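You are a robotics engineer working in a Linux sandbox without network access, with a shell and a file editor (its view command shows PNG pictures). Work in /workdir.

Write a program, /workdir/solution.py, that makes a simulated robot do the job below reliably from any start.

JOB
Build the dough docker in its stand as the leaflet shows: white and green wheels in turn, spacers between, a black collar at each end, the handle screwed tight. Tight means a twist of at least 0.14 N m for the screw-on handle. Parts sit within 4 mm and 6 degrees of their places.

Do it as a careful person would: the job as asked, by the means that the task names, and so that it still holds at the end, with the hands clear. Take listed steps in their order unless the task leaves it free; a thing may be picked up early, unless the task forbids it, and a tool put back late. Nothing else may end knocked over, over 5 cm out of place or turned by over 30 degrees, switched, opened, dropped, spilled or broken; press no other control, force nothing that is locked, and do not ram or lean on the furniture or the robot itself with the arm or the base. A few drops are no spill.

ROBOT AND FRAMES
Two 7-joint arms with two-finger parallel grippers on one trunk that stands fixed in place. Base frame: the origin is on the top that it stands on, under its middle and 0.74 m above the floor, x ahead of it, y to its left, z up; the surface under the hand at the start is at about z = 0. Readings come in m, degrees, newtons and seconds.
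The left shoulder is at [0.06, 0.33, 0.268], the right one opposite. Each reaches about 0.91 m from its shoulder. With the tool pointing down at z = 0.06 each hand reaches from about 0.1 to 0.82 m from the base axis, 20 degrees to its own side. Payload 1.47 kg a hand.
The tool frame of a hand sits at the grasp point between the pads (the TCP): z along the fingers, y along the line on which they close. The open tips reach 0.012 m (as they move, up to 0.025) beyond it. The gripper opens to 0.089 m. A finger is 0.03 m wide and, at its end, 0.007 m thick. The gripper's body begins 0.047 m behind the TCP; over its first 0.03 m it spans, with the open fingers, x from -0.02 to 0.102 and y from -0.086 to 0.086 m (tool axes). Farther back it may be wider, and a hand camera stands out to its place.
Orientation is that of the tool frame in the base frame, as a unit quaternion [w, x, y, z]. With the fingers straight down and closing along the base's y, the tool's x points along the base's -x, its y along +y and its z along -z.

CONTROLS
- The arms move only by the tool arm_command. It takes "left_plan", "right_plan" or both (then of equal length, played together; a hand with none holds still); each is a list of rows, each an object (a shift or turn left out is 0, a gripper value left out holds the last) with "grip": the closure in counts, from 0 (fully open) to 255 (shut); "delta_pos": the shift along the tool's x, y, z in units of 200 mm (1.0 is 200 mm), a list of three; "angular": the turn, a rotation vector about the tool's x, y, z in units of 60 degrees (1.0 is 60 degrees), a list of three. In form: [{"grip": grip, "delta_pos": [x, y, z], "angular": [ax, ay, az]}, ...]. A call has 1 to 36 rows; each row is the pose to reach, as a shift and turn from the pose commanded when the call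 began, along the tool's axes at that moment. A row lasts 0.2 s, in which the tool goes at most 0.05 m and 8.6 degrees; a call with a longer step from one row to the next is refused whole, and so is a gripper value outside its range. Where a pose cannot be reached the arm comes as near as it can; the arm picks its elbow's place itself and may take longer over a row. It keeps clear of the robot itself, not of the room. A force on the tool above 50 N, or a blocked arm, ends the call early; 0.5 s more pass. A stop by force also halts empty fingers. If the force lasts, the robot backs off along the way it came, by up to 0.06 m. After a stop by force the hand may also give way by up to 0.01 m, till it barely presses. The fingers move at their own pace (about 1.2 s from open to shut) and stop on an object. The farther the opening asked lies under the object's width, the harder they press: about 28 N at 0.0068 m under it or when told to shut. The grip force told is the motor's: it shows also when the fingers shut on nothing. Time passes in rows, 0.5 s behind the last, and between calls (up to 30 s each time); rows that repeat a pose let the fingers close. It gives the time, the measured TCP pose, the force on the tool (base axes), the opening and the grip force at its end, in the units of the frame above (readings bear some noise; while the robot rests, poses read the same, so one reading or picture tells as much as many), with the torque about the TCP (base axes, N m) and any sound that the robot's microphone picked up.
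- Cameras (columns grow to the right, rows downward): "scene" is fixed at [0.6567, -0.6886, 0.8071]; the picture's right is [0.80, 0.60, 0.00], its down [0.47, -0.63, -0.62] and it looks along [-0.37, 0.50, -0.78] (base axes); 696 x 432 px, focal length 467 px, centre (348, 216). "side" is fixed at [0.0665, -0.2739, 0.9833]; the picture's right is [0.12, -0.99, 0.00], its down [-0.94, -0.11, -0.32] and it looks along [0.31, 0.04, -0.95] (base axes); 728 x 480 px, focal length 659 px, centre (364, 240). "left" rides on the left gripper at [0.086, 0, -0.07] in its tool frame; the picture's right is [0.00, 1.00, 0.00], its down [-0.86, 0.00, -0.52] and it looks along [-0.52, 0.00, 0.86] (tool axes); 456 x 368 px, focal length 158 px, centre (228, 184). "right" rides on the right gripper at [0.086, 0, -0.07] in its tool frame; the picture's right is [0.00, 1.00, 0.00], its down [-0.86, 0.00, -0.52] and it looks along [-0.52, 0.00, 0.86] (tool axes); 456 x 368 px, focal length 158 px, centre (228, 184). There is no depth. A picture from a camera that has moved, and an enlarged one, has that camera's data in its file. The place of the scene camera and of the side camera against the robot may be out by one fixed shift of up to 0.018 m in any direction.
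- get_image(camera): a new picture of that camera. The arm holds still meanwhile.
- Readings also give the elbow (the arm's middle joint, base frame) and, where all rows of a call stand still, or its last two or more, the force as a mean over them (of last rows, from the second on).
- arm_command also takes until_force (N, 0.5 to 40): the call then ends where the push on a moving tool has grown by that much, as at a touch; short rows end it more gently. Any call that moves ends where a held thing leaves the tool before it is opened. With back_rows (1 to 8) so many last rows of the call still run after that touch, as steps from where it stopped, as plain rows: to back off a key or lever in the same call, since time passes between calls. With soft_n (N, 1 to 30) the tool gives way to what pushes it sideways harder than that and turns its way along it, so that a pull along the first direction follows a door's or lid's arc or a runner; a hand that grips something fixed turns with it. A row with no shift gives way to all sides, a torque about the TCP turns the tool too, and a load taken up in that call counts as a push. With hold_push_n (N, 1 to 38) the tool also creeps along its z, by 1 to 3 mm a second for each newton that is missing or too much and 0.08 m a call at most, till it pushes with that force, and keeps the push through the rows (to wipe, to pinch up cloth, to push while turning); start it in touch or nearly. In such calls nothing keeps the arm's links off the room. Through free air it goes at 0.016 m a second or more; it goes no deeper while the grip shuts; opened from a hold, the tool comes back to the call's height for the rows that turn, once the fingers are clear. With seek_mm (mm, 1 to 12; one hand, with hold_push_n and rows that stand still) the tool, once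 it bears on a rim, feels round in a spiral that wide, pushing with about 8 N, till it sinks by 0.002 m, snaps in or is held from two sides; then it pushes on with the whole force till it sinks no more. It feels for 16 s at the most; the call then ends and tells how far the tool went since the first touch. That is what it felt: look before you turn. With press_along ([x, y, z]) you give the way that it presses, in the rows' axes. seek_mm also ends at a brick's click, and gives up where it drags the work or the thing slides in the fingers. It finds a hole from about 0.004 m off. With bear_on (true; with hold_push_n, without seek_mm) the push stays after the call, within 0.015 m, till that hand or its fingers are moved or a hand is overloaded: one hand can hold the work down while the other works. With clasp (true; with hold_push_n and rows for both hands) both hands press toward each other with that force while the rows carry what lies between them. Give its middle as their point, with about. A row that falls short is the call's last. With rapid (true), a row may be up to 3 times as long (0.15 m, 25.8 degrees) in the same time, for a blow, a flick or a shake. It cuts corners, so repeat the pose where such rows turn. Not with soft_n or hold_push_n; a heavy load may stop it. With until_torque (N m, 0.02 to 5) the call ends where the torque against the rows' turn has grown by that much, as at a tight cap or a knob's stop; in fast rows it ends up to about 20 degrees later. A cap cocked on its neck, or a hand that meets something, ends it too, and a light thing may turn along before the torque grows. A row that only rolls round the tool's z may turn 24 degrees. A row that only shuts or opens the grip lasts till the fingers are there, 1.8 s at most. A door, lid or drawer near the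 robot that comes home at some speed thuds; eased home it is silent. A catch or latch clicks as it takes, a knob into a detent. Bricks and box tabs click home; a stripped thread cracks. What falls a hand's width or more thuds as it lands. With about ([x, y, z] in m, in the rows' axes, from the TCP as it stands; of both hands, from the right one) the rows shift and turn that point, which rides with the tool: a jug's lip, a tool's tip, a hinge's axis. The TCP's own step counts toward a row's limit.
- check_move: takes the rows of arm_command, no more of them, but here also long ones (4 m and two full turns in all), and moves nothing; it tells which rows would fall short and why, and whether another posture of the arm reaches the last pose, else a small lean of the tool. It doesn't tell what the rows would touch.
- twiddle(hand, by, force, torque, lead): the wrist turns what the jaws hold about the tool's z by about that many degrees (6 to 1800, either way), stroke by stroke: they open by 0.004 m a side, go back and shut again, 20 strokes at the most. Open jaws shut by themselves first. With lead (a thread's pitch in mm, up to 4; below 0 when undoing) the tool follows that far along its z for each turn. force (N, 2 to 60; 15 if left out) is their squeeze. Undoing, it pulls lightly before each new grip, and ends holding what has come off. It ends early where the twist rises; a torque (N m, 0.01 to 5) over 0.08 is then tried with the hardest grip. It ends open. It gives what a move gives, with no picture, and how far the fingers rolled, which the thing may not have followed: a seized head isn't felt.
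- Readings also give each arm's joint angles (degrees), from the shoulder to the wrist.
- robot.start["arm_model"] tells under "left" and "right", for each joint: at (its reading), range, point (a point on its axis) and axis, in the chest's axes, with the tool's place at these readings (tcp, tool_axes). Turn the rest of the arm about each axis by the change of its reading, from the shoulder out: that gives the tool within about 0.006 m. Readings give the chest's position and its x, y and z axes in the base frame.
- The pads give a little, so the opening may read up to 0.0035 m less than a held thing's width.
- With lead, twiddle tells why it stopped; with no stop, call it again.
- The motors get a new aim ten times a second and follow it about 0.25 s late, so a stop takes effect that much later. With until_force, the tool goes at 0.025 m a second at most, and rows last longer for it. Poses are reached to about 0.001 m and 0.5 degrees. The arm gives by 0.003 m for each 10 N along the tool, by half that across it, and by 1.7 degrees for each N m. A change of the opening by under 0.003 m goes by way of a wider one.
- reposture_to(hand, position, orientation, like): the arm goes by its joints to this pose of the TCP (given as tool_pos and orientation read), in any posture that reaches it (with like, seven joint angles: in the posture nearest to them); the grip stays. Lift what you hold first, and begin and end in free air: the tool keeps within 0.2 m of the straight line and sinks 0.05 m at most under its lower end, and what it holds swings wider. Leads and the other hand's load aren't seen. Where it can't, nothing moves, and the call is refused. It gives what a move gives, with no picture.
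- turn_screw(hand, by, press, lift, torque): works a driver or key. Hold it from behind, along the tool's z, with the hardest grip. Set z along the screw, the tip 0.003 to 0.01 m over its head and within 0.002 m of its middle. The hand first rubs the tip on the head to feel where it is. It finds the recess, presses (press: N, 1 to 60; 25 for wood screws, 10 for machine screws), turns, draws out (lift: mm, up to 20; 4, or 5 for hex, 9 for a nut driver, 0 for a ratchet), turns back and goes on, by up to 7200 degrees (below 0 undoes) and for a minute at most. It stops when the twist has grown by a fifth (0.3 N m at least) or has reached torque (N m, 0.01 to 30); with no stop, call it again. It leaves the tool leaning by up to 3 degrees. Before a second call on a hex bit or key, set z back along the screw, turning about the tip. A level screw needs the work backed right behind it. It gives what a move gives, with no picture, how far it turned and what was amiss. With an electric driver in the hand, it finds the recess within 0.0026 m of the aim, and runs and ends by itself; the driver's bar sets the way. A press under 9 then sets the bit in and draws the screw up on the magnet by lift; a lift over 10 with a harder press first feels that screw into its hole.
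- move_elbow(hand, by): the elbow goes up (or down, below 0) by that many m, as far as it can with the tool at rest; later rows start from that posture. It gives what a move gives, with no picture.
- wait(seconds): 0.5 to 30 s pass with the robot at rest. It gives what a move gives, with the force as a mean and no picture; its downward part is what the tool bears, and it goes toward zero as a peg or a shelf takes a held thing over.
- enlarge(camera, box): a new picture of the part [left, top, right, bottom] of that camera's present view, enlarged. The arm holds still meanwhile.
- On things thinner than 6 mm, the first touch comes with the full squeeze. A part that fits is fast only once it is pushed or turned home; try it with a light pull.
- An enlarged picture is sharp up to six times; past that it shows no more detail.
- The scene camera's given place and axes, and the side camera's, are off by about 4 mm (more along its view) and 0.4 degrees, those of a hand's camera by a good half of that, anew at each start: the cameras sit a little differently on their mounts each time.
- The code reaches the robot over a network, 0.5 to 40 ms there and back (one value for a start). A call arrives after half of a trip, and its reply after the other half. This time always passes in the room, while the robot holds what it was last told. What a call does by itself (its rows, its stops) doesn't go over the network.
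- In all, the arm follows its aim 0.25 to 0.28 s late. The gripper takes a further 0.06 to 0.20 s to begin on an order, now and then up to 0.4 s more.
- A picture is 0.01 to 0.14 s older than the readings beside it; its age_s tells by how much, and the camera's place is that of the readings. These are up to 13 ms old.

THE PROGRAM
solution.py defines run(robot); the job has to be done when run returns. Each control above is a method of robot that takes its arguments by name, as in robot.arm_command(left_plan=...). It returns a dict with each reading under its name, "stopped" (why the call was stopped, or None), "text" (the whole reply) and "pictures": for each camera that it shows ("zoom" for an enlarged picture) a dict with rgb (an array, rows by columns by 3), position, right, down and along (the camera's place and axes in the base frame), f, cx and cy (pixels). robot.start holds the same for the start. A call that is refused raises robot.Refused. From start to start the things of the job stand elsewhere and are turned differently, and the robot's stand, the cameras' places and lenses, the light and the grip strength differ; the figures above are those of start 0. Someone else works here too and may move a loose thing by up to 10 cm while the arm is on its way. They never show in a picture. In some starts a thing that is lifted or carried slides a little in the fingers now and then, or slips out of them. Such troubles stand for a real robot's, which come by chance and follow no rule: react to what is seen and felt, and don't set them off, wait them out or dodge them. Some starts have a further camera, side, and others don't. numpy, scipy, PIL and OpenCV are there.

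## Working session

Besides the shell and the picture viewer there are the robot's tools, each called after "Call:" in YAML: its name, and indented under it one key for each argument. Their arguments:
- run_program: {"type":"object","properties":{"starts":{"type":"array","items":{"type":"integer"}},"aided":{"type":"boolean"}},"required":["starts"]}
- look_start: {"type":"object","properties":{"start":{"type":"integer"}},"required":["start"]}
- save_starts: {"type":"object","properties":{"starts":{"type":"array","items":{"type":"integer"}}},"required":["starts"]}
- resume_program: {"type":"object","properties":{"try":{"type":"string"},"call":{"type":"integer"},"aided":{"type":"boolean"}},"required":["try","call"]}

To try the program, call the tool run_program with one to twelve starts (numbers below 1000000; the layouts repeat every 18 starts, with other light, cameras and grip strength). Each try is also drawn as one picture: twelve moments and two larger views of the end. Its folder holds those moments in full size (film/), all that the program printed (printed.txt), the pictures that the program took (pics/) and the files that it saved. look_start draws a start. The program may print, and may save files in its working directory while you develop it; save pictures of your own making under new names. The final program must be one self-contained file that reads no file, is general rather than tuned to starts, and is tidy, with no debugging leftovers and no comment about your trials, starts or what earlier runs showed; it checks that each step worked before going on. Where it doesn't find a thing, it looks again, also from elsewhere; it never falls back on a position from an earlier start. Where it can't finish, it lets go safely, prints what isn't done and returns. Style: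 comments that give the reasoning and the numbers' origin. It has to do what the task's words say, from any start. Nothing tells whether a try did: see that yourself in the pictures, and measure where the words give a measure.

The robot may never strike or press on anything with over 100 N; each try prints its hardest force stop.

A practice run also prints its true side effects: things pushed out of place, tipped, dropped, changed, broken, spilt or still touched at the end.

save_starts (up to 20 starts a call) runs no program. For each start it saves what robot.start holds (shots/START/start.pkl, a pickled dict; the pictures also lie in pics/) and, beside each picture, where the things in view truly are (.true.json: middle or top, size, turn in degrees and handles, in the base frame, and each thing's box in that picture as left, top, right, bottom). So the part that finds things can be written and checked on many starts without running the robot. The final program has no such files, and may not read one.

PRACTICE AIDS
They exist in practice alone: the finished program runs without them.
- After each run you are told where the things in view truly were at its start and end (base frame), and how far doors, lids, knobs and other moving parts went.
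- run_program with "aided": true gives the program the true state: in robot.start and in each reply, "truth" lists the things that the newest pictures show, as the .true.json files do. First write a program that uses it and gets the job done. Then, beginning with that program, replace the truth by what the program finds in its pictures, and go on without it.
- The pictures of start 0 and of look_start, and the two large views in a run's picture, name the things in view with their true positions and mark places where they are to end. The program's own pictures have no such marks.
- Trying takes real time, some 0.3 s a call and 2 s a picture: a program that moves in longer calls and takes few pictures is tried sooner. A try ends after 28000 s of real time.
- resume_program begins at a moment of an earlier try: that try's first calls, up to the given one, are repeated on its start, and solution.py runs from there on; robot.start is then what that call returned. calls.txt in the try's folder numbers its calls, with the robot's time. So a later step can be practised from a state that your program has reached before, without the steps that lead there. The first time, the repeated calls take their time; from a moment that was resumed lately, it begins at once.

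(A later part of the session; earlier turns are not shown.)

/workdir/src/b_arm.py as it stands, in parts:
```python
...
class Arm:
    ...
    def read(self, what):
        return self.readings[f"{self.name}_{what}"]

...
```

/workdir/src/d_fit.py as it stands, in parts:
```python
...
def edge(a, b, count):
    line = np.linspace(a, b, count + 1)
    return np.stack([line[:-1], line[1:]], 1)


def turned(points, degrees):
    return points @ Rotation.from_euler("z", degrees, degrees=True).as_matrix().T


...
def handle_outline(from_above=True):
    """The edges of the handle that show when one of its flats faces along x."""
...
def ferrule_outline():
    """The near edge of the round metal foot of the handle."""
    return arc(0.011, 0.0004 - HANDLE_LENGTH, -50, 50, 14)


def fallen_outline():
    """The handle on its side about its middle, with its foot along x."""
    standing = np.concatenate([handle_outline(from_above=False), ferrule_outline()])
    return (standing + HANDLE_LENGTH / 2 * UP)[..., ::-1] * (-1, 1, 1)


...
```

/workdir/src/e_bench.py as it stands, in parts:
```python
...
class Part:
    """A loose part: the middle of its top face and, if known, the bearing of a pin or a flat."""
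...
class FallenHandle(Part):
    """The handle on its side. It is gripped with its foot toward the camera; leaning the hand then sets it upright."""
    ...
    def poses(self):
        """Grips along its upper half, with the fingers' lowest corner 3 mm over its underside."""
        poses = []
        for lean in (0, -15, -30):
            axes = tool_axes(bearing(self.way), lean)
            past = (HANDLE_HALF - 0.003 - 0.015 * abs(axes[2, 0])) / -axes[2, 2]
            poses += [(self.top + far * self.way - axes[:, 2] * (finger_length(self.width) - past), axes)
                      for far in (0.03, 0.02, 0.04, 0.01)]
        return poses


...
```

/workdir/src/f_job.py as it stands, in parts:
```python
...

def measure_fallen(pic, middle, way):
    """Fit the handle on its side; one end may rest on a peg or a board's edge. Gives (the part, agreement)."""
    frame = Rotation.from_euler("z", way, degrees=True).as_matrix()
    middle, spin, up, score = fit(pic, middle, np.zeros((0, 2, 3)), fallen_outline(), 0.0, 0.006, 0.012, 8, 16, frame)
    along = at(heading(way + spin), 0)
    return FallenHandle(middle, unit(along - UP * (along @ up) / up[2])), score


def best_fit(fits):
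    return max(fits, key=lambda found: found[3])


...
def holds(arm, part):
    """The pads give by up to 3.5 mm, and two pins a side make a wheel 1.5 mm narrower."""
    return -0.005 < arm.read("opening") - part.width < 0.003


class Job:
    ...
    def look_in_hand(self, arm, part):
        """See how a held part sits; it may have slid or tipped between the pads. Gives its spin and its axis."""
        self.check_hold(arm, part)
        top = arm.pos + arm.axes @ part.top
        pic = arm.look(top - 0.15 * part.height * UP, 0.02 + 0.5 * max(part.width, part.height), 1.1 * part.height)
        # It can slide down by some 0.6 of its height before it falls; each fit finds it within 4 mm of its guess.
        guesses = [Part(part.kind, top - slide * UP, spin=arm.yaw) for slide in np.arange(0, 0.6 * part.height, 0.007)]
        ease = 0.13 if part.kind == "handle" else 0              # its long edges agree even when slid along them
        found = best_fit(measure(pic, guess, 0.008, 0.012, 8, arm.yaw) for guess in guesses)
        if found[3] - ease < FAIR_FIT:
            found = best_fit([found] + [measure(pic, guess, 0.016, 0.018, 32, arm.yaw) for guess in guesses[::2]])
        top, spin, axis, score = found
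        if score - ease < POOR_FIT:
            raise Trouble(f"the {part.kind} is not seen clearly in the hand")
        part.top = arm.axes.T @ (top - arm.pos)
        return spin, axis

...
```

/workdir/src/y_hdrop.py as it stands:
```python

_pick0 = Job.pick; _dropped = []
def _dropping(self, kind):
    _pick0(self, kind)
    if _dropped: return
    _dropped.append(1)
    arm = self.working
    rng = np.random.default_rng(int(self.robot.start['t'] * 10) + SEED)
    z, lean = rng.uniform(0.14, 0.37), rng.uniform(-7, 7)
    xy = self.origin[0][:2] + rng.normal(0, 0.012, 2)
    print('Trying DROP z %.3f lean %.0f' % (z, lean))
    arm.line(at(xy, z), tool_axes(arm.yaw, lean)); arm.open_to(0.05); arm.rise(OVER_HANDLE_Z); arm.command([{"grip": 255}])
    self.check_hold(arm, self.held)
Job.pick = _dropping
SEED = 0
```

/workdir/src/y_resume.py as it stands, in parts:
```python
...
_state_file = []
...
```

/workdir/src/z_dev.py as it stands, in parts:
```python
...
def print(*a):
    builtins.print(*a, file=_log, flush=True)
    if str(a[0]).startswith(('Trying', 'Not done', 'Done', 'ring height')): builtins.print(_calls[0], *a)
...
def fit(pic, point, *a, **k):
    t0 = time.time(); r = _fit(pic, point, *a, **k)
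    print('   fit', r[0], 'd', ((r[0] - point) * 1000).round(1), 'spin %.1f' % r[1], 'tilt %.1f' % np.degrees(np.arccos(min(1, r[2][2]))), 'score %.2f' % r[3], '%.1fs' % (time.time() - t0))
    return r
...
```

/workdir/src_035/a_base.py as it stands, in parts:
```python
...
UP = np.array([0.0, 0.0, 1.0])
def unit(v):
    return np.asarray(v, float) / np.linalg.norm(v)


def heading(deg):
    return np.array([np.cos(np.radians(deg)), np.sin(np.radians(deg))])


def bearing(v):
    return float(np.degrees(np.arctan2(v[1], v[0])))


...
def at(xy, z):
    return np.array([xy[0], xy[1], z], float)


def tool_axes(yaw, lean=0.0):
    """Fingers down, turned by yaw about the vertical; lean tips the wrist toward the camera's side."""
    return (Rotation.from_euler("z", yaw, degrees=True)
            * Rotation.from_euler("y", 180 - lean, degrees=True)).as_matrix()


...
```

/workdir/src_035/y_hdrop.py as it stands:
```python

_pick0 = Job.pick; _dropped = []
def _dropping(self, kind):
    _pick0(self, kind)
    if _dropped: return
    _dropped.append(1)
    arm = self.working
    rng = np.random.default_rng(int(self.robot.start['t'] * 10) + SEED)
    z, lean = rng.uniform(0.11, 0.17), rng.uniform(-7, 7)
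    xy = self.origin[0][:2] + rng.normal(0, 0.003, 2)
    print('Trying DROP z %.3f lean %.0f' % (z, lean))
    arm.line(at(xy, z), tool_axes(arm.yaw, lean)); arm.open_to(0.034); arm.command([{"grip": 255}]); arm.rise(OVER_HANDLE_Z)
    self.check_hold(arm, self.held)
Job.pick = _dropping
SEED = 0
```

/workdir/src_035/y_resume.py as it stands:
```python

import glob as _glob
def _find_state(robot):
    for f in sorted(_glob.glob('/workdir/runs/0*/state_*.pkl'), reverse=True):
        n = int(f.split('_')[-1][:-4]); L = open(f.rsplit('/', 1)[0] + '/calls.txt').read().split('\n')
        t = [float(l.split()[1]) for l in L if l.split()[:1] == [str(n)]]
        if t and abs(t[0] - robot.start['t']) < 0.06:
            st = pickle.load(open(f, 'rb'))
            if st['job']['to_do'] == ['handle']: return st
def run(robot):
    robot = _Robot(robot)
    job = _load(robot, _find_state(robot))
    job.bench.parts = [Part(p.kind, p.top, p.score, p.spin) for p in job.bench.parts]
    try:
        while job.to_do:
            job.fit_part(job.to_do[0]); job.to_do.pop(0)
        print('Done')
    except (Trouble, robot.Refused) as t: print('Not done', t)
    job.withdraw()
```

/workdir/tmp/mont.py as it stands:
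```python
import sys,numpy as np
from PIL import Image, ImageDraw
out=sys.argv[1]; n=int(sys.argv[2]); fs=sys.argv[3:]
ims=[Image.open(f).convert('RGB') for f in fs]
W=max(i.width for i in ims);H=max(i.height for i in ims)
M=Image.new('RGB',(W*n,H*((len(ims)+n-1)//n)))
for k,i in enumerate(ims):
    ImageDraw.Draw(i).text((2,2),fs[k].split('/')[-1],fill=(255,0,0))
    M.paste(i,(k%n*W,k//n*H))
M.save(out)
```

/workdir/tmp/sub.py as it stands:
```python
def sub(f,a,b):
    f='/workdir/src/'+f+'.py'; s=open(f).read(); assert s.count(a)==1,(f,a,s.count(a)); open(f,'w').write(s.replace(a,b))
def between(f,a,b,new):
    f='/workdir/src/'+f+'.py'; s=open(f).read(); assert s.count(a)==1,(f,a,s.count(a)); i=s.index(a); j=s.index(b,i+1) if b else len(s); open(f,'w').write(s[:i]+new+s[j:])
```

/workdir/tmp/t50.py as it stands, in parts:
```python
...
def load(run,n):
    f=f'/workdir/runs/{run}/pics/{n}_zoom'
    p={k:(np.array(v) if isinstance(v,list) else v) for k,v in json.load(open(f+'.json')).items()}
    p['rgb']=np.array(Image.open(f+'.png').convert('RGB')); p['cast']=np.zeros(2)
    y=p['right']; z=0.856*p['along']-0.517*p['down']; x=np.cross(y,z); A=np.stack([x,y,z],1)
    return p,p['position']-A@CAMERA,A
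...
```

```bash
cd /workdir && sed -n '/DROP/,$p' runs/038*/log.txt | grep -v "^>> plan" | cut -c1-170 | head -75; ls runs/038*/pics | head -24 | tr '\n' ' '
```

```text
Trying DROP z 0.163 lean 5
14 arm_comma r 455.0 [0.5692, -0.2785, 0.1632] F [0.3, -0.2, -0.1] T 0.01 w 0.0239  
15 arm_comma r 456.3 [0.5688, -0.2783, 0.1628] F [0.1, -0.5, -1.1] T 0.0 w 0.0502  
16 arm_comma r 458.1 [0.5713, -0.2796, 0.3679] F [1.4, -1.0, -0.6] T -0.04 w 0.0502  
17 arm_comma r 459.6 [0.5708, -0.2799, 0.3676] F [0.3, 0.6, 0.1] T 0.04 w 0.0002  
Trying again: the handle is not in the hand.
>> back_off
18 arm_comma r 461.2 [0.5709, -0.2799, 0.3683] F [0.1, -0.7, 0.0] T 0.02 w 0.0398  
>> pick handle
19 reposture r 462.8 [0.5046, -0.3304, 0.3197] F [-0.2, -0.5, 0.4] T 0.03 w 0.0398 [2.0, -6.7, -2.0, 109.2, -0.1, 77.6, 0.3] 
>> take_stock right [ 0.505 -0.33 ] 0.2
20 enlarge right pic#3
   stock h0.80 c0.56
>> seek_fallen_handle [ 0.505 -0.33 ]
21 enlarge right pic#4
   fit [ 0.5863 -0.3219  0.0285] d [1.3 0.1 4.5] spin 1.0 tilt 1.2 score 0.43 1.4s
   fit [ 0.5803 -0.33    0.095 ] d [-10.7   9.    0. ] spin 41.8 tilt 0.0 score 0.19 0.3s
   plan right [ 0.5961 -0.3476  0.0432] roll 113 lean 0
22 reposture r 467.5 [0.5963, -0.3471, 0.32] F [1.1, -0.3, 0.1] T 0.01 w 0.0398 [1.5, 11.6, -3.8, 87.6, 0.9, 80.9, 66.7] 
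23 arm_comma r 468.9 [0.5958, -0.3481, 0.3198] F [-0.4, -0.5, -1.6] T 0.02 w 0.0417  
>> approach_fallen right handle
24 enlarge right pic#5
   fit [ 0.5829 -0.3278  0.0385] d [-3.4 -5.8 10. ] spin -0.6 tilt 4.8 score 0.32 1.0s
!! TROUBLE approach_fallen the fallen handle is not seen clearly
!! TROUBLE pick the fallen handle is not seen clearly
Trying again: the fallen handle is not seen clearly.
>> back_off
25 arm_comma r 470.9 [0.5965, -0.3484, 0.37] F [-0.2, 0.7, -1.0] T 0.01 w 0.0417  
>> pick handle
26 reposture r 473.0 [0.5046, -0.3296, 0.3198] F [-0.2, 0.1, 0.0] T -0.02 w 0.0417 [1.2, -6.7, -1.0, 109.3, -0.3, 77.6, 0.2] 
>> take_stock right [ 0.505 -0.33 ] 0.2
27 enlarge right pic#6
   stock h0.79 c0.54
>> seek_fallen_handle [ 0.505 -0.33 ]
28 enlarge right pic#7
   fit [ 0.588  -0.3155  0.0066] d [  3.    6.5 -17.4] spin 0.0 tilt 16.8 score 0.43 1.4s
   fit [ 0.5719 -0.304   0.095 ] d [-11.1  14.    0. ] spin -6.7 tilt 0.0 score 0.29 0.3s
   plan right [ 0.5905 -0.3222  0.0197] roll 109 lean 0
29 reposture r 477.8 [0.5911, -0.3221, 0.3205] F [-0.5, 0.3, 1.1] T -0.01 w 0.0417 [2.0, 10.4, -1.3, 89.0, 0.2, 80.6, 70.7] 
30 arm_comma r 478.6 [0.5906, -0.3219, 0.32] F [0.2, -0.1, -0.4] T 0.04 w 0.0417  
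>> approach_fallen right handle
31 enlarge right pic#8
   fit [ 0.5911 -0.3153  0.0189] d [ 3.   0.1 12.3] spin 0.0 tilt 20.0 score 0.35 1.1s
!! TROUBLE approach_fallen the fallen handle is not seen clearly
!! TROUBLE pick the fallen handle is not seen clearly
Trying again: the fallen handle is not seen clearly.
>> back_off
32 arm_comma r 480.8 [0.5913, -0.3219, 0.3696] F [0.2, 0.5, 0.6] T 0.02 w 0.0417  
>> pick handle
33 reposture r 483.1 [0.5046, -0.3302, 0.3199] F [0.4, 0.7, -0.8] T 0.01 w 0.0417 [0.3, -6.8, -0.2, 109.3, -0.2, 77.5, 0.1] 
>> take_stock right [ 0.505 -0.33 ] 0.2
34 enlarge right pic#9
   stock h0.80 c0.55
>> seek_fallen_handle [ 0.505 -0.33 ]
35 enlarge right pic#10
   fit [ 0.5861 -0.3223  0.0276] d [ 1.1 -0.3  3.6] spin 0.6 tilt 1.6 score 0.43 1.3s
   fit [ 0.5971 -0.3507  0.095 ] d [ 5.1 -9.7  0. ] spin 61.9 tilt 0.0 score 0.16 0.3s
   plan right [ 0.5918 -0.3375  0.0463] roll 111 lean -30
36 reposture r 488.4 [0.5918, -0.3372, 0.3196] F [0.0, 0.4, -0.2] T 0.0 w 0.0417 [4.4, 4.4, 6.7, 102.0, -31.6, 71.2, 90.2] 
37 arm_comma r 489.1 [0.5917, -0.3375, 0.3197] F [0.6, -0.5, -0.9] T -0.03 w 0.0417  
>> approach_fallen right handle
38 enlarge right pic#11
   fit [ 0.5821 -0.3256  0.0395] d [-3.9 -3.3 11.9] spin 0.0 tilt 5.6 score 0.41 1.2s
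   plan right [ 0.5878 -0.3407  0.0617] roll 112 lean -30
39 check_move every row is in reach
40 arm_comma r 492.0 [0.5878, -0.3411, 0.137] F [0.5, -0.2, 1.0] T 0.02 w 0.0417  
41 arm_comma r 493.5 [0.5884, -0.3401, 0.1104] F [-0.9, -0.5, -0.3] T 0.02 w 0.0417  
42 enlarge right pic#12
   fit [ 0.5879 -0.3337  0.0533] d [ 5.8 -8.1 13.8] spin 0.0 tilt 9.2 score 0.37 1.0s
   plan right [ 0.5935 -0.3486  0.0772] roll 113 lean -30
43 check_move every row is in reach
44 arm_comma r 495.5 [0.594, -0.3486, 0.1355] F [0.4, 0.4, 0.9] T 0.0 w 0.0417  
45 arm_comma r 496.4 [0.5919, -0.3492, 0.1264] F [0.6, 0.2, -0.2] T -0.01 w 0.0417  
46 arm_comma r 497.1 [0.5937, -0.3489, 0.1275] F [0.4, 0.0, 0.5] T 0.0 w 0.0417  
47 arm_comma r 499.7 [0.5939, -0.349, 0.0772] F [0.0, 0.0, 0.8] T 0.02 w 0.0417  
403_zoom.json 403_zoom.png 408_zoom.json 408_zoom.png 421_zoom.json 421_zoom.png 422_zoom.json 422_zoom.png 425_zoom.json 425_zoom.png 428_zoom.json 428_zoom.png 429_zoom.json 429_zoom.png 432_zoom.json 432_zoom.png 435_zoom.json 435_zoom.png 436_zoom.json 436_zoom.png 440_zoom.json 440_zoom.png 444_zoom.json 444_zoom.png 
```

```bash
cd /workdir && python3 tmp/mont.py tmp/m.png 3 runs/038*/pics/{421,422,425,440,444}_zoom.png; cat tmp/t50.py | head -30
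```

```text
import sys,json,numpy as np
sys.path.insert(0,'/workdir'); sys.dont_write_bytecode=True
from solution import *
from PIL import Image
np.set_printoptions(precision=4,suppress=True,linewidth=200)
def load(run,n):
    f=f'/workdir/runs/{run}/pics/{n}_zoom'
    p={k:(np.array(v) if isinstance(v,list) else v) for k,v in json.load(open(f+'.json')).items()}
    p['rgb']=np.array(Image.open(f+'.png').convert('RGB')); p['cast']=np.zeros(2)
    y=p['right']; z=0.856*p['along']-0.517*p['down']; x=np.cross(y,z); A=np.stack([x,y,z],1)
    return p,p['position']-A@CAMERA,A
if __name__=='__main__':
  for n in (448,450,452,455,457,466,472):
    p,tcp,A=load('028_start176',n); yaw=bearing(A[:,1])-90; lean=np.degrees(np.arcsin(-A[2,0]))
    out=[]
    for t0 in range(-10,61,10):
        # handle pose in tool axes: pivot at z=+0.005
        F=Rotation.from_euler('z',yaw,degrees=True).as_matrix()@Rotation.from_euler('y',-lean-t0,degrees=True).as_matrix()
        top=tcp+F[:,2]*0.02
        r=fit(p,top,ferrule_outline(),handle_outline(),180,0.008,0.012,0,8,frame=F)
        out.append((r[3],r))
    s,r=max(out,key=lambda o:o[0]); ax=A.T@r[2]
    print(n,'tcp',tcp,'lean %.1f'%lean,'score %.2f'%s,'top(tool)',A.T@(r[0]-tcp)*1000,'tilt in hand %.1f'%np.degrees(np.arctan2(ax[0],-ax[2])),'world tilt %.1f'%np.degrees(np.arcsin(r[2][:2]@heading(yaw))),'foot',r[0]-0.075*r[2])
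```

View /workdir/tmp/m.png

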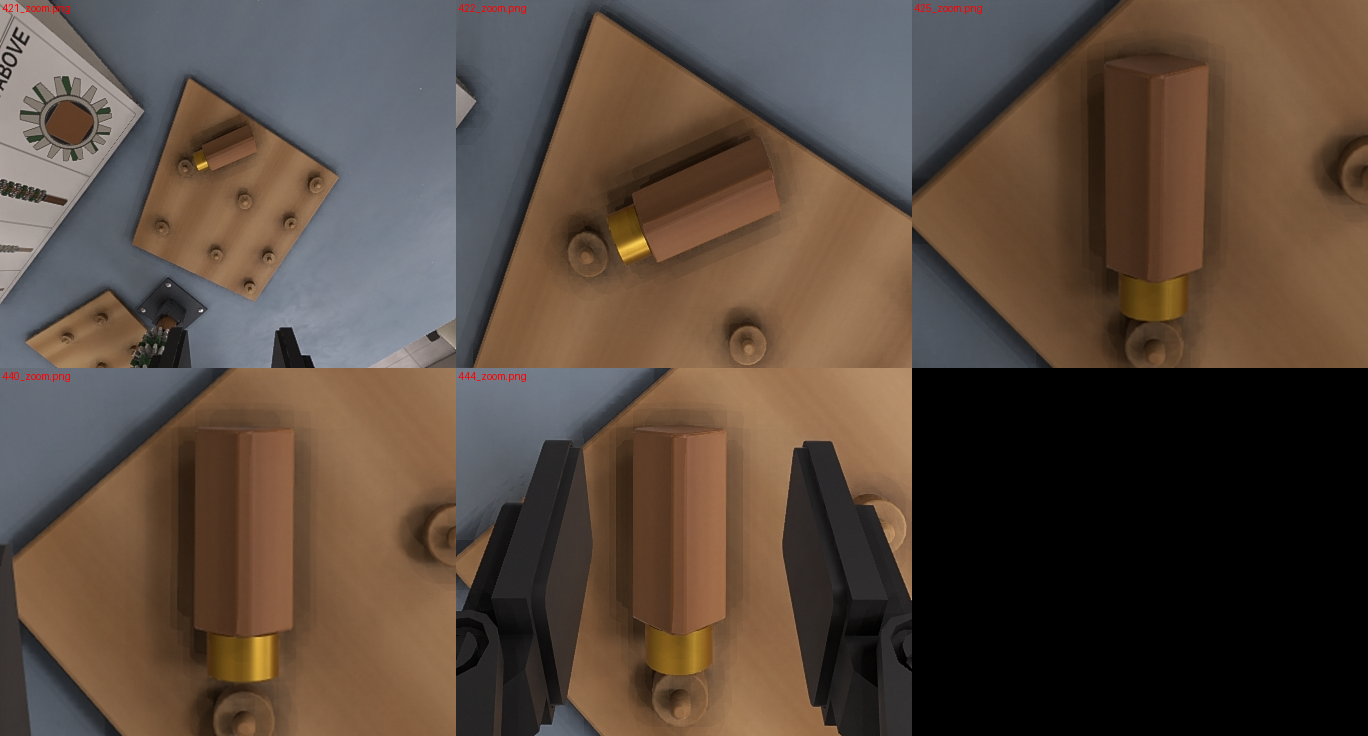

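```bash
cd /workdir && python3 - <<'EOF'
import sys; sys.path.insert(0,'tmp')
from sub import *
sub('e_bench','axes = tool_axes(bearing(self.way), lean)','axes = tool_axes(bearing(-self.way), lean)')
sub('d_fit','''def fallen_outline():
    """The handle on its side about its middle, with its foot along x."""
    standing = np.concatenate([handle_outline(from_above=False), ferrule_outline()])
''','''def fallen_outline(rolls):
    """The handle on its side about its middle, with its foot along x; rolls are those of the flats that face up."""
    standing = np.concatenate([turned(handle_outline(from_above=False), roll) for roll in rolls] + [ferrule_outline()])
''')
between('f_job','def measure_fallen','def best_fit','''def measure_fallen(pic, middle, way):
    """Fit the handle on a flat or a cut corner; one end may rest on a peg or an edge. Gives (the part, agreement)."""
    frame = Rotation.from_euler("z", way, degrees=True).as_matrix()
    middle, spin, up, score = best_fit(fit(pic, middle, np.zeros((0, 2, 3)), fallen_outline(rolls), 0.0, 0.006, 0.012,
                                           8, 16, frame) for rolls in ([0], [-45, 45]))
    along = at(heading(way + spin), 0)
    return FallenHandle(middle, unit(along - UP * (along @ up) / up[2])), score


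''')
sub('f_job','''    """The pads give by up to 3.5 mm, and two pins a side make a wheel 1.5 mm narrower."""
    return -0.005 < arm.read("opening") - part.width < 0.003
''','''    """The pads give by up to 3.5 mm. A wheel is 1.5 mm narrower over two pins, the handle 6 mm wider over corners."""
    return -0.005 < arm.read("opening") - part.width < (0.008 if part.kind == "handle" else 0.003)
''')
sub('f_job','''        guesses = [Part(part.kind, top - slide * UP, spin=arm.yaw) for slide in np.arange(0, 0.6 * part.height, 0.007)]
''','''        spin = arm.yaw + 45 * (arm.read("opening") > part.width + 0.003)            # the pads lie on flats or corners
        guesses = [Part(part.kind, top - slide * UP, spin=spin) for slide in np.arange(0, 0.6 * part.height, 0.007)]
''')
EOF
cat tmp/sub.py; grep -n -A12 "def measure_fallen" src/f_job.py; ./mk.sh
cat > tmp/t60.py <<'EOF'
from t50 import *
for run,ns,m,w in (('038_start162',(422,425,440,444),[0.585,-0.322,0.024],111),('037_start162',(423,426,430),[0.571,-0.326,0.024],110)):
  for n in ns:
    p,tcp,A=load(run,n); part,s=measure_fallen(p,np.array(m),w); print(run,n,part.top+0.0375*part.way,part.way,'%.2f'%s)
EOF
cd tmp && python3 t60.py
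```

```text
def sub(f,a,b):
    f='/workdir/src/'+f+'.py'; s=open(f).read(); assert s.count(a)==1,(f,a,s.count(a)); open(f,'w').write(s.replace(a,b))
def between(f,a,b,new):
    f='/workdir/src/'+f+'.py'; s=open(f).read(); assert s.count(a)==1,(f,a,s.count(a)); i=s.index(a); j=s.index(b,i+1) if b else len(s); open(f,'w').write(s[:i]+new+s[j:])
32:def measure_fallen(pic, middle, way):
33-    """Fit the handle on a flat or a cut corner; one end may rest on a peg or an edge. Gives (the part, agreement)."""
34-    frame = Rotation.from_euler("z", way, degrees=True).as_matrix()
35-    middle, spin, up, score = best_fit(fit(pic, middle, np.zeros((0, 2, 3)), fallen_outline(rolls), 0.0, 0.006, 0.012,
36-                                           8, 16, frame) for rolls in ([0], [-45, 45]))
37-    along = at(heading(way + spin), 0)
38-    return FallenHandle(middle, unit(along - UP * (along @ up) / up[2])), score
39-
40-
41-def best_fit(fits):
42-    return max(fits, key=lambda found: found[3])
43-
44-
038_start162 422 [ 0.584  -0.324   0.0255] [-0.3486  0.9373  0.007 ] 0.66
038_start162 425 [ 0.5815 -0.323   0.0229] [-0.3514  0.9349  0.0488] 0.64
038_start162 440 [ 0.582  -0.3239  0.0255] [-0.3484  0.9367  0.0349] 0.64
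038_start162 444 [ 0.5828 -0.3236  0.024 ] [-0.3484  0.9367  0.0349] 0.63
037_start162 423 [ 0.5725 -0.3276  0.0234] [-0.2923  0.9562  0.0139] 0.62
037_start162 426 [ 0.5703 -0.327   0.0223] [-0.2857  0.9582  0.0139] 0.64
037_start162 430 [ 0.571 -0.326  0.021] [-0.2923  0.9562 -0.0139] 0.56
```

```bash
cd /workdir && ./mk.sh src/z_dev.py src/y_resume.py src/y_hdrop.py; grep -c "bearing(-self.way)" solution.py
```

```text
1
```

Call:
resume_program:
  try: "024_start162"
  call: 356

```text
start 162: the program ran to its end; ended at 719 s after 161 calls; force stops 0; side effects: none; picture: runs/039_start162/film.png
truly, at the start (base frame, m): end collar middle [0.545, -0.443, 0.025], turned -28.0 degrees; fine pin wheel middle [0.283, -0.027, 0.025], turned -52.0 degrees; spacer middle [0.494, -0.416, 0.025], turned -14.0 degrees; coarse pin wheel middle [0.488, -0.232, 0.025], turned -7.0 degrees; spacer middle [0.442, -0.389, 0.025], turned 0.0 degrees; fine pin wheel middle [0.328, -0.102, 0.025], turned -24.0 degrees; spacer middle [0.391, -0.362, 0.025], turned 14.0 degrees; coarse pin wheel middle [0.524, -0.349, 0.025], turned 21.0 degrees; spacer middle [0.144, -0.105, 0.025], turned -3.0 degrees; fine pin wheel middle [0.208, -0.071, 0.025], turned 4.0 degrees; spacer middle [0.173, -0.155, 0.025], turned 11.0 degrees; coarse pin wheel middle [0.447, -0.309, 0.025], turned 49.0 degrees; spacer middle [0.203, -0.205, 0.025], turned 25.0 degrees; fine pin wheel middle [0.253, -0.146, 0.025], turned 32.0 degrees; end collar middle [0.114, -0.055, 0.025], turned 39.0 degrees; screw-on handle middle [0.565, -0.272, 0.058], turned -28.0 degrees
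truly, at the end (base frame, m): end collar middle [0.34, -0.226, 0.218], turned -30.0 degrees; fine pin wheel middle [0.34, -0.226, 0.208], turned -49.0 degrees; coarse pin wheel middle [0.34, -0.226, 0.151], turned -60.0 degrees; fine pin wheel middle [0.34, -0.226, 0.132], turned -36.0 degrees; coarse pin wheel middle [0.34, -0.226, 0.189], turned 20.0 degrees; fine pin wheel middle [0.34, -0.226, 0.17], turned -7.0 degrees; coarse pin wheel middle [0.34, -0.226, 0.114], turned 20.0 degrees; fine pin wheel middle [0.339, -0.226, 0.095], turned 36.0 degrees; screw-on handle middle [0.339, -0.226, 0.264], turned 77.0 degrees; docker axle middle [0.339, -0.226, 0.122], turned -48.0 degrees; peg board middle [0.232, -0.087, 0.014], turned -59.0 degrees; docker leaflet middle [0.555, -0.006, 0.133], turned -48.0 degrees; peg board middle [0.509, -0.326, 0.014], turned -27.0 degrees
13 Trying DROP z 0.163 lean 5
17 Trying again: the handle is not in the hand.
33 Trying again: a finger met something beside the handle.
49 Trying again: a finger met something beside the handle.
65 Trying again: a finger met something beside the handle.
160 Done
```

```bash
cd /workdir && sed -n '/DROP/,/>> tighten/p' runs/039*/log.txt | grep -v "^>> plan\|check_move" | cut -c1-190 | sed -n '12,36p;95,175p'; ls runs/039*/pics/*.png | sed 's/.*\///' | tr '\n' ' '
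```

```text
20 enlarge right pic#3
   stock h0.75 c0.56
>> seek_fallen_handle [ 0.505 -0.33 ]
21 enlarge right pic#4
   fit [ 0.5464 -0.3326  0.0255] d [-0.6 -0.6  1.5] spin 5.6 tilt 0.8 score 0.56 1.2s
   fit [ 0.5493 -0.3334  0.0326] d [ 2.3 -1.4  8.6] spin 7.4 tilt 8.8 score 0.38 2.4s
   fit [ 0.5549 -0.3513  0.095 ] d [ 1.9 -5.3  0. ] spin 6.1 tilt 0.0 score 0.27 0.4s
   plan right [ 0.5462 -0.3301  0.0408] roll 276 lean 0
22 reposture r 470.1 [0.5463, -0.3305, 0.3204] F [0.8, -0.8, -0.6] T 0.01 w 0.0398 [3.7, 1.2, -3.8, 100.4, 0.1, 78.3, -95.9] 
23 arm_comma r 471.4 [0.5465, -0.3303, 0.3199] F [0.7, 0.4, -0.4] T -0.06 w 0.0418  
>> approach_fallen right handle
24 enlarge right pic#5
   fit [ 0.5473 -0.3324  0.0211] d [ 0.9  0.2 -4.4] spin 0.0 tilt 3.6 score 0.59 1.3s
   fit [ 0.5502 -0.3322  0.0211] d [ 3.8  0.5 -4.4] spin 0.0 tilt 8.0 score 0.41 1.9s
   plan right [ 0.5471 -0.3299  0.0362] roll 276 lean 0
26 arm_comma r 476.2 [0.5478, -0.3301, 0.1351] F [0.0, 0.0, -0.3] T -0.03 w 0.0418  
27 arm_comma r 478.7 [0.5456, -0.3309, 0.0873] F [0.3, -0.8, -0.7] T 0.0 w 0.0418  
28 enlarge right pic#6
   fit [ 0.5463 -0.3335  0.0191] d [-1.  -1.1 -2. ] spin 0.4 tilt 2.8 score 0.59 0.8s
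   fit [ 0.5488 -0.3329  0.0237] d [ 1.5 -0.5  2.5] spin 0.6 tilt 7.2 score 0.30 1.5s
   plan right [ 0.5461 -0.331   0.0342] roll 276 lean 0
30 arm_comma r 482.0 [0.5463, -0.33, 0.1339] F [0.7, 0.0, 0.3] T 0.02 w 0.0418  
31 arm_comma r 484.6 [0.5453, -0.3319, 0.0854] F [0.2, -0.1, -0.4] T 0.0 w 0.0418  
32 arm_comma r 485.3 [0.5469, -0.3303, 0.0843] F [0.3, -0.5, -0.7] T 0.01 w 0.0418  
33 arm_comma r 487.6 [0.547, -0.3295, 0.051] F [0.1, -0.1, -1.0] T -0.05 w 0.0418  ["stopped in row 2 (right hand): the force on the tool changed by as much as was asked; the commanded pose 
   fit [ 0.5493 -0.3319  0.027 ] d [2.1 0.1 0.9] spin -0.4 tilt 2.8 score 0.40 2.0s
   plan right [ 0.5475 -0.3403  0.0435] roll 276 lean -30
62 arm_comma r 541.9 [0.5467, -0.3407, 0.1357] F [-0.6, -0.9, -0.1] T 0.02 w 0.0418  
63 arm_comma r 544.2 [0.5485, -0.3411, 0.0952] F [0.2, 0.0, -1.0] T -0.02 w 0.0418  
64 arm_comma r 544.9 [0.5468, -0.3403, 0.0923] F [-0.4, 0.2, -1.0] T 0.02 w 0.0418  
65 arm_comma r 547.7 [0.549, -0.34, 0.048] F [0.0, 1.5, 0.8] T -0.07 w 0.0418  ["stopped in row 2 (right hand): the force on the tool changed by as much as was asked; the commanded pose now 
!! TROUBLE pick a finger met something beside the handle
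Trying again: a finger met something beside the handle.
>> back_off
66 arm_comma r 550.1 [0.5448, -0.3425, 0.3678] F [0.4, 0.6, -0.9] T 0.02 w 0.0418  
>> pick handle
67 reposture r 553.1 [0.5052, -0.3303, 0.3196] F [0.0, 0.2, -0.4] T -0.02 w 0.0418 [-0.4, -6.5, 0.4, 109.0, 0.0, 77.7, -0.2] 
>> take_stock right [ 0.505 -0.33 ] 0.2
68 enlarge right pic#15
   stock h0.74 c0.54
>> seek_fallen_handle [ 0.505 -0.33 ]
69 enlarge right pic#16
   fit [ 0.5465 -0.334   0.0258] d [-0.5 -0.   1.8] spin 5.4 tilt 0.4 score 0.56 1.5s
   fit [ 0.5492 -0.3343  0.0306] d [ 2.2 -0.3  6.6] spin 7.4 tilt 6.0 score 0.38 2.7s
   fit [ 0.556  -0.3519  0.095 ] d [ 2.  -3.9  0. ] spin 6.1 tilt 0.0 score 0.28 0.4s
   plan right [ 0.5502 -0.3726  0.0451] roll 280 lean -30
70 reposture r 561.7 [0.5503, -0.3726, 0.3206] F [-0.3, -0.2, -0.1] T 0.02 w 0.0418 [-17.4, 10.1, -1.0, 91.9, 27.3, 90.9, -116.4] 
71 arm_comma r 562.4 [0.5505, -0.3725, 0.3201] F [-0.3, -0.4, -0.6] T 0.0 w 0.0418  
>> approach_fallen right handle
72 enlarge right pic#17
   fit [ 0.5469 -0.3321  0.0207] d [ 0.4  1.9 -5.1] spin 0.0 tilt 1.6 score 0.63 1.1s
   fit [ 0.5497 -0.332   0.0216] d [ 3.1  2.  -4.2] spin 0.0 tilt 2.0 score 0.44 1.8s
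   plan right [ 0.5506 -0.3707  0.0394] roll 280 lean -30
74 arm_comma r 567.0 [0.5509, -0.3702, 0.1345] F [0.4, -0.4, 0.4] T 0.0 w 0.0418  
75 arm_comma r 569.3 [0.5502, -0.3712, 0.0891] F [0.1, 0.2, 0.2] T -0.01 w 0.0418  
76 enlarge right pic#18
   fit [ 0.5468 -0.333   0.0237] d [-0.2 -0.8  3. ] spin 0.0 tilt 0.0 score 0.60 1.1s
   fit [ 0.5493 -0.3327  0.0249] d [ 2.4 -0.5  4.2] spin 0.0 tilt 2.0 score 0.40 2.0s
   plan right [ 0.5504 -0.3716  0.0432] roll 280 lean -30
78 arm_comma r 573.5 [0.5505, -0.3719, 0.135] F [-0.5, -0.3, 0.3] T 0.01 w 0.0418  
79 arm_comma r 575.7 [0.5492, -0.371, 0.0949] F [0.0, -0.3, 0.0] T -0.01 w 0.0418  
80 arm_comma r 576.5 [0.5517, -0.3713, 0.0925] F [-0.1, -0.5, -0.3] T 0.0 w 0.0418  
81 arm_comma r 577.2 [0.5502, -0.3715, 0.0933] F [-0.9, -0.3, -0.2] T 0.02 w 0.0418  
82 arm_comma r 579.8 [0.5505, -0.3725, 0.0423] F [-0.6, 0.0, 1.5] T 0.0 w 0.0418  
83 arm_comma r 581.1 [0.5508, -0.3718, 0.0429] F [0.4, -0.5, 2.4] T -0.02 w 0.024  
84 arm_comma r 582.0 [0.5503, -0.3727, 0.0665] F [0.0, -0.2, -0.8] T 0.04 w 0.024  
85 arm_comma r 584.2 [0.5472, -0.3722, 0.3702] F [0.5, -0.8, -1.3] T -0.01 w 0.024  
>> start_thread right handle
>> enter right handle 0.011
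>> carry_to_axle right handle
86 reposture r 587.0 [0.3432, -0.2063, 0.3702] F [-0.7, 0.2, -0.1] T 0.0 w 0.024 [40.6, 1.5, 8.9, 103.4, -33.5, 126.0, -37.9] 
>> look_in_hand right handle
87 enlarge right pic#19
   fit [ 0.3396 -0.2251  0.3665] d [-0.1  0.1 -2. ] spin 179.2 tilt 0.0 score 0.72 1.0s
   fit [ 0.3382 -0.2341  0.3643] d [-1.5 -8.9  2.8] spin 181.2 tilt 5.6 score 0.53 0.8s
   fit [ 0.3399 -0.2231  0.3527] d [ 0.2  2.  -1.9] spin 178.6 tilt 4.8 score 0.40 0.9s
   fit [ 0.3368 -0.2391  0.3481] d [ -2.9 -14.    0.6] spin 183.0 tilt 2.4 score 0.36 0.9s
   fit [ 0.3396 -0.2262  0.3411] d [-0.1 -1.1  0.6] spin 180.0 tilt 2.8 score 0.28 0.9s
   fit [ 0.3397 -0.2114  0.3335] d [-0.  13.8 -0. ] spin 174.0 tilt 0.0 score 0.23 0.8s
   fit [ 0.3409 -0.2221  0.3272] d [1.2 3.1 0.6] spin 185.0 tilt 36.0 score 0.24 1.1s
88 arm_comma r 595.8 [0.3432, -0.2056, 0.3233] F [0.3, -1.2, -0.5] T 0.01 w 0.024  
89 arm_comma r 596.5 [0.3424, -0.2072, 0.3226] F [-0.1, 0.1, -0.9] T -0.02 w 0.024  
90 arm_comma r 598.2 [0.3428, -0.207, 0.3137] F [-0.3, 0.1, 0.5] T -0.02 w 0.024  ["stopped in row 6 (right hand): the force on the tool changed by as much as was asked; the commanded pose n
>> look_in_hand right handle
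91 enlarge right pic#20
   fit [ 0.3401 -0.2249  0.3098] d [ 0.8  0.9 -0.2] spin 182.0 tilt 1.2 score 0.68 1.0s
   fit [ 0.3378 -0.2432  0.3049] d [ -1.4 -17.3   1.9] spin 178.6 tilt 6.0 score 0.49 0.8s
   fit [ 0.3397 -0.2295  0.2954] d [ 0.5 -3.7 -0.6] spin 185.8 tilt 2.8 score 0.45 0.5s
   fit [ 0.3358 -0.2444  0.2903] d [ -3.5 -18.5   1.2] spin 183.0 tilt 9.2 score 0.39 0.6s
   fit [ 0.3381 -0.2312  0.2826] d [-1.2 -5.4  0.6] spin 174.8 tilt 10.8 score 0.29 0.5s
   fit [ 0.3355 -0.2426  0.2749] d [ -3.7 -16.8  -0.1] spin 182.6 tilt 14.8 score 0.22 1.0s
   fit [ 0.3368 -0.2338  0.268 ] d [-2.4 -7.9 -0.1] spin 178.0 tilt 22.8 score 0.21 1.2s
92 arm_comma r 605.0 [0.3423, -0.2078, 0.3133] F [-0.1, 0.4, -0.2] T -0.02 w 0.0434  
>> find_on_axle handle
93 arm_comma r 605.9 [0.3435, -0.2089, 0.3691] F [0.7, -0.6, -0.5] T 0.0 w 0.0434  
94 reposture r 608.6 [0.3393, -0.2251, 0.3692] F [-0.3, 1.1, -0.6] T -0.03 w 0.0434 [21.4, -34.1, -0.6, 124.4, -0.3, 89.6, 60.4] 
95 enlarge right pic#21
   fit [ 0.3383 -0.2243  0.3045] d [-1.1  1.3  0. ] spin -11.2 tilt 0.0 score 0.51 0.4s
   ring top 0.30717868467783305 expected 0.3045
   on axle [ 0.3394 -0.2256  0.3072]
>> tighten right handle
403_zoom.png 408_zoom.png 421_zoom.png 422_zoom.png 425_zoom.png 429_zoom.png 438_zoom.png 439_zoom.png 442_zoom.png 446_zoom.png 455_zoom.png 456_zoom.png 459_zoom.png 463_zoom.png 472_zoom.png 473_zoom.png 476_zoom.png 481_zoom.png 492_zoom.png 496_zoom.png 501_zoom.png 569_zoom.png 
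```

```bash
cd /workdir && python3 tmp/mont.py tmp/m.png 3 runs/039*/pics/{422,425,429,481,492,496}_zoom.png; grep -A3 "^>> look_closely" runs/024_start162/log.txt | grep fit | cut -c1-60 | head -40 | awk 'NR%2==1'
```

```text
(no output)
```

View /workdir/tmp/m.png

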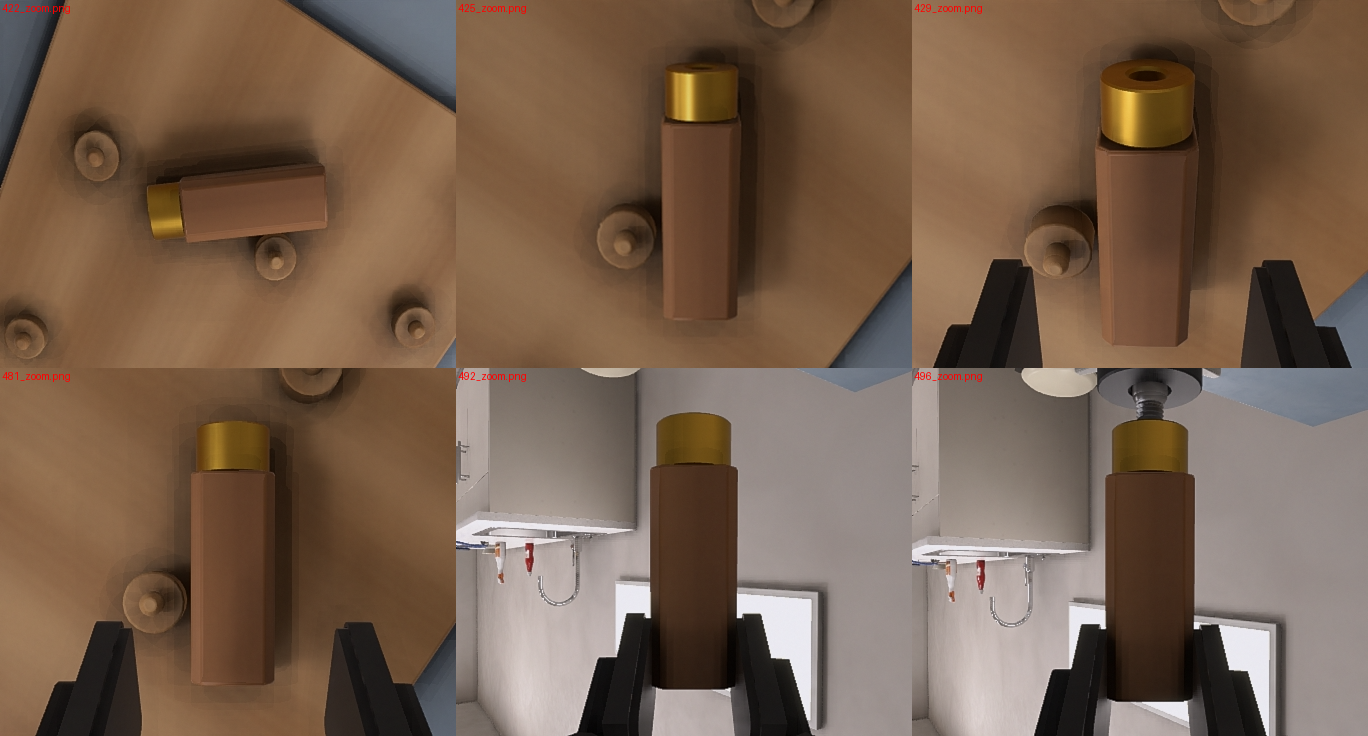

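```bash
cd /workdir && python3 - <<'EOF'
import sys; sys.path.insert(0,'tmp')
from sub import *
between('y_resume',"    L = open(_state_file[0]","    try:",'''    fs = sorted(_glob.glob(_state_file[0].rsplit('/', 1)[0] + '/state_*.pkl'), key=lambda f: int(f.split('_')[-1][:-4]))
    states = [pickle.load(open(f, 'rb'))['parts'] for f in fs]
    job.bench.pegs = []
    for a, b in zip(states, states[1:]):
        job.bench.pegs += [p['top'][:2] for p in a if p['kind'] != 'handle' and not any(np.linalg.norm(p['top'][:2] - q['top'][:2]) < 0.02 for q in b)]
    print('pegs', np.array(job.bench.pegs))
''')
EOF
./mk.sh src/z_dev.py src/y_resume.py src/y_hdrop.py
```

```text
(no output)
```

Call:
resume_program:
  try: "024_start164"
  call: 365

```text
start 164: the program ran to its end; ended at 621 s after 116 calls; force stops 0; side effects: none; picture: runs/040_start164/film.png
truly, at the start (base frame, m): end collar middle [0.108, 0.016, 0.025], turned -135.0 degrees; fine pin wheel middle [0.605, 0.247, 0.025], turned -114.0 degrees; spacer middle [0.15, 0.057, 0.025], turned -121.0 degrees; coarse pin wheel middle [0.327, 0.008, 0.025], turned -114.0 degrees; spacer middle [0.191, 0.098, 0.025], turned -107.0 degrees; fine pin wheel middle [0.559, 0.173, 0.025], turned -86.0 degrees; spacer middle [0.232, 0.139, 0.025], turned -93.0 degrees; coarse pin wheel middle [0.204, 0.008, 0.025], turned -86.0 degrees; spacer middle [0.47, 0.334, 0.025], turned -65.0 degrees; fine pin wheel middle [0.53, 0.293, 0.025], turned -58.0 degrees; spacer middle [0.44, 0.284, 0.025], turned -51.0 degrees; coarse pin wheel middle [0.266, 0.07, 0.025], turned -58.0 degrees; spacer middle [0.41, 0.235, 0.025], turned -37.0 degrees; fine pin wheel middle [0.485, 0.218, 0.025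], turned -30.0 degrees; end collar middle [0.5, 0.384, 0.025], turned -23.0 degrees; screw-on handle middle [0.265, -0.054, 0.058], turned -135.0 degrees
truly, at the end (base frame, m): end collar middle [0.34, 0.155, 0.218], turned -138.0 degrees; fine pin wheel middle [0.339, 0.155, 0.208], turned -119.0 degrees; coarse pin wheel middle [0.34, 0.155, 0.189], turned -140.0 degrees; fine pin wheel middle [0.339, 0.156, 0.132], turned -97.0 degrees; coarse pin wheel middle [0.339, 0.155, 0.151], turned -70.0 degrees; fine pin wheel middle [0.34, 0.155, 0.17], turned -50.0 degrees; coarse pin wheel middle [0.339, 0.156, 0.114], turned -71.0 degrees; fine pin wheel middle [0.34, 0.156, 0.095], turned -50.0 degrees; screw-on handle middle [0.339, 0.156, 0.264], turned 145.0 degrees; docker axle middle [0.339, 0.156, 0.122], turned -138.0 degrees; peg board middle [0.23, 0.018, 0.014], turned -135.0 degrees; docker leaflet middle [0.539, -0.091, 0.133], turned -133.0 degrees
14 Trying DROP z 0.180 lean -5
18 Trying again: the handle is not in the hand.
115 Done
```

Call:
resume_program:
  try: "024_start166"
  call: 367

```text
start 166: the program ran to its end; ended at 868 s after 271 calls; force stops 0; side effects: none; picture: runs/041_start166/film.png
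truly, at the start (base frame, m): end collar middle [0.178, -0.365, 0.025], turned -83.0 degrees; fine pin wheel middle [0.377, 0.171, 0.025], turned -100.0 degrees; spacer middle [0.171, -0.307, 0.025], turned -69.0 degrees; coarse pin wheel middle [0.32, -0.198, 0.025], turned -62.0 degrees; spacer middle [0.165, -0.25, 0.025], turned -55.0 degrees; fine pin wheel middle [0.351, 0.088, 0.025], turned -72.0 degrees; spacer middle [0.158, -0.192, 0.025], turned -41.0 degrees; coarse pin wheel middle [0.243, -0.295, 0.025], turned -34.0 degrees; spacer middle [0.225, 0.222, 0.025], turned -51.0 degrees; fine pin wheel middle [0.294, 0.197, 0.025], turned -44.0 degrees; spacer middle [0.208, 0.167, 0.025], turned -37.0 degrees; coarse pin wheel middle [0.233, -0.208, 0.025], turned -6.0 degrees; spacer middle [0.19, 0.112, 0.025], turned -23.0 degrees; fine pin wheel middle [0.268, 0.114, 0.025], turned -16.0 degrees; end collar middle [0.242, 0.278, 0.025], turned -9.0 degrees; screw-on handle middle [0.33, -0.285, 0.058], turned -83.0 degrees
truly, at the end (base frame, m): fine pin wheel middle [0.23, -0.05, 0.208], turned -89.0 degrees; coarse pin wheel middle [0.23, -0.05, 0.151], turned -53.0 degrees; fine pin wheel middle [0.23, -0.05, 0.132], turned -65.0 degrees; coarse pin wheel middle [0.23, -0.05, 0.189], turned 18.0 degrees; fine pin wheel middle [0.23, -0.05, 0.17], turned -46.0 degrees; coarse pin wheel middle [0.23, -0.05, 0.114], turned -16.0 degrees; fine pin wheel middle [0.23, -0.05, 0.095], turned -14.0 degrees; end collar middle [0.23, -0.05, 0.218], turned -7.0 degrees; screw-on handle middle [0.279, -0.333, 0.022], turned 169.0 degrees; docker axle middle [0.23, -0.05, 0.122], turned -90.0 degrees; peg board middle [0.252, -0.268, 0.014], turned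 -83.0 degrees; docker leaflet middle [0.559, -0.05, 0.133], turned -90.0 degrees
12 Trying DROP z 0.229 lean -5
16 Trying again: the handle is not in the hand.
34 Trying again: no handle was found within reach.
52 Trying again: no handle was found within reach.
70 Trying again: no handle was found within reach.
88 Trying again: no handle was found within reach.
106 Trying again: no handle was found within reach.
124 Trying again: no handle was found within reach.
142 Trying again: no handle was found within reach.
160 Trying again: no handle was found within reach.
178 Trying again: no handle was found within reach.
196 Trying again: no handle was found within reach.
214 Trying again: no handle was found within reach.
215 Not done the handle could not be fitted
```

Call:
resume_program:
  try: "024_start163"
  call: 343

```text
start 163: the program ran to its end; ended at 823 s after 169 calls; force stops 1, the hardest at 52 N; side effects: none; picture: runs/042_start163/film.png
truly, at the start (base frame, m): end collar middle [0.575, -0.439, 0.025], turned -18.0 degrees; fine pin wheel middle [0.279, -0.02, 0.025], turned -50.0 degrees; spacer middle [0.52, -0.421, 0.025], turned -4.0 degrees; coarse pin wheel middle [0.482, -0.241, 0.025], turned 3.0 degrees; spacer middle [0.465, -0.404, 0.025], turned 10.0 degrees; fine pin wheel middle [0.326, -0.093, 0.025], turned -22.0 degrees; spacer middle [0.409, -0.386, 0.025], turned 24.0 degrees; coarse pin wheel middle [0.538, -0.35, 0.025], turned 31.0 degrees; spacer middle [0.142, -0.104, 0.025], turned -1.0 degrees; fine pin wheel middle [0.206, -0.068, 0.025], turned 6.0 degrees; spacer middle [0.174, -0.153, 0.025], turned 13.0 degrees; coarse pin wheel middle [0.455, -0.324, 0.025], turned 59.0 degrees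; spacer middle [0.206, -0.201, 0.025], turned 27.0 degrees; fine pin wheel middle [0.253, -0.141, 0.025], turned 34.0 degrees; end collar middle [0.111, -0.055, 0.025], turned 41.0 degrees; screw-on handle middle [0.564, -0.268, 0.058], turned -18.0 degrees
truly, at the end (base frame, m): end collar middle [0.339, -0.226, 0.218], turned 13.0 degrees; fine pin wheel middle [0.339, -0.226, 0.208], turned -41.0 degrees; spacer middle [0.339, -0.226, 0.198], turned -3.0 degrees; coarse pin wheel middle [0.34, -0.226, 0.114], turned 27.0 degrees; spacer middle [0.339, -0.226, 0.161], turned 15.0 degrees; fine pin wheel middle [0.339, -0.226, 0.132], turned -24.0 degrees; spacer middle [0.339, -0.227, 0.123], turned 26.0 degrees; coarse pin wheel middle [0.339, -0.226, 0.189], turned 27.0 degrees; spacer middle [0.339, -0.226, 0.179], turned -10.0 degrees; fine pin wheel middle [0.339, -0.226, 0.17], turned -2.0 degrees; spacer middle [0.339, -0.226, 0.142], turned 28.0 degrees; coarse pin wheel middle [0.339, -0.226, 0.151], turned 61.0 degrees; spacer middle [0.34, -0.227, 0.104], turned 23.0 degrees; fine pin wheel middle [0.34, -0.226, 0.095], turned 43.0 degrees; end collar middle [0.339, -0.226, 0.085], turned 43.0 degrees; screw-on handle middle [0.604, -0.35, 0.022], turned 179.0 degrees
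14 Trying DROP z 0.305 lean 3
18 Trying again: the handle is not in the hand.
41 Trying again: the handle landed on the axle's rim.
47 Trying again: the handle landed on the axle's rim.
53 Trying again: the handle landed on the axle's rim.
59 Trying again: the handle landed on the axle's rim.
65 Trying again: the handle landed on the axle's rim.
104 Trying again: the handle landed on the axle's rim.
109 Trying again: the handle landed on the axle's rim.
117 Trying again: the handle landed on the axle's rim.
123 Trying again: the handle landed on the axle's rim.
125 Trying again: a move ended early (stopped (right hand): the force on the tool passed its limit at 52 N (the readings are from after the stop); the commanded pose is now the measured one).
161 Trying again: the handle landed on the axle's rim.
162 Not done the handle could not be fitted
```

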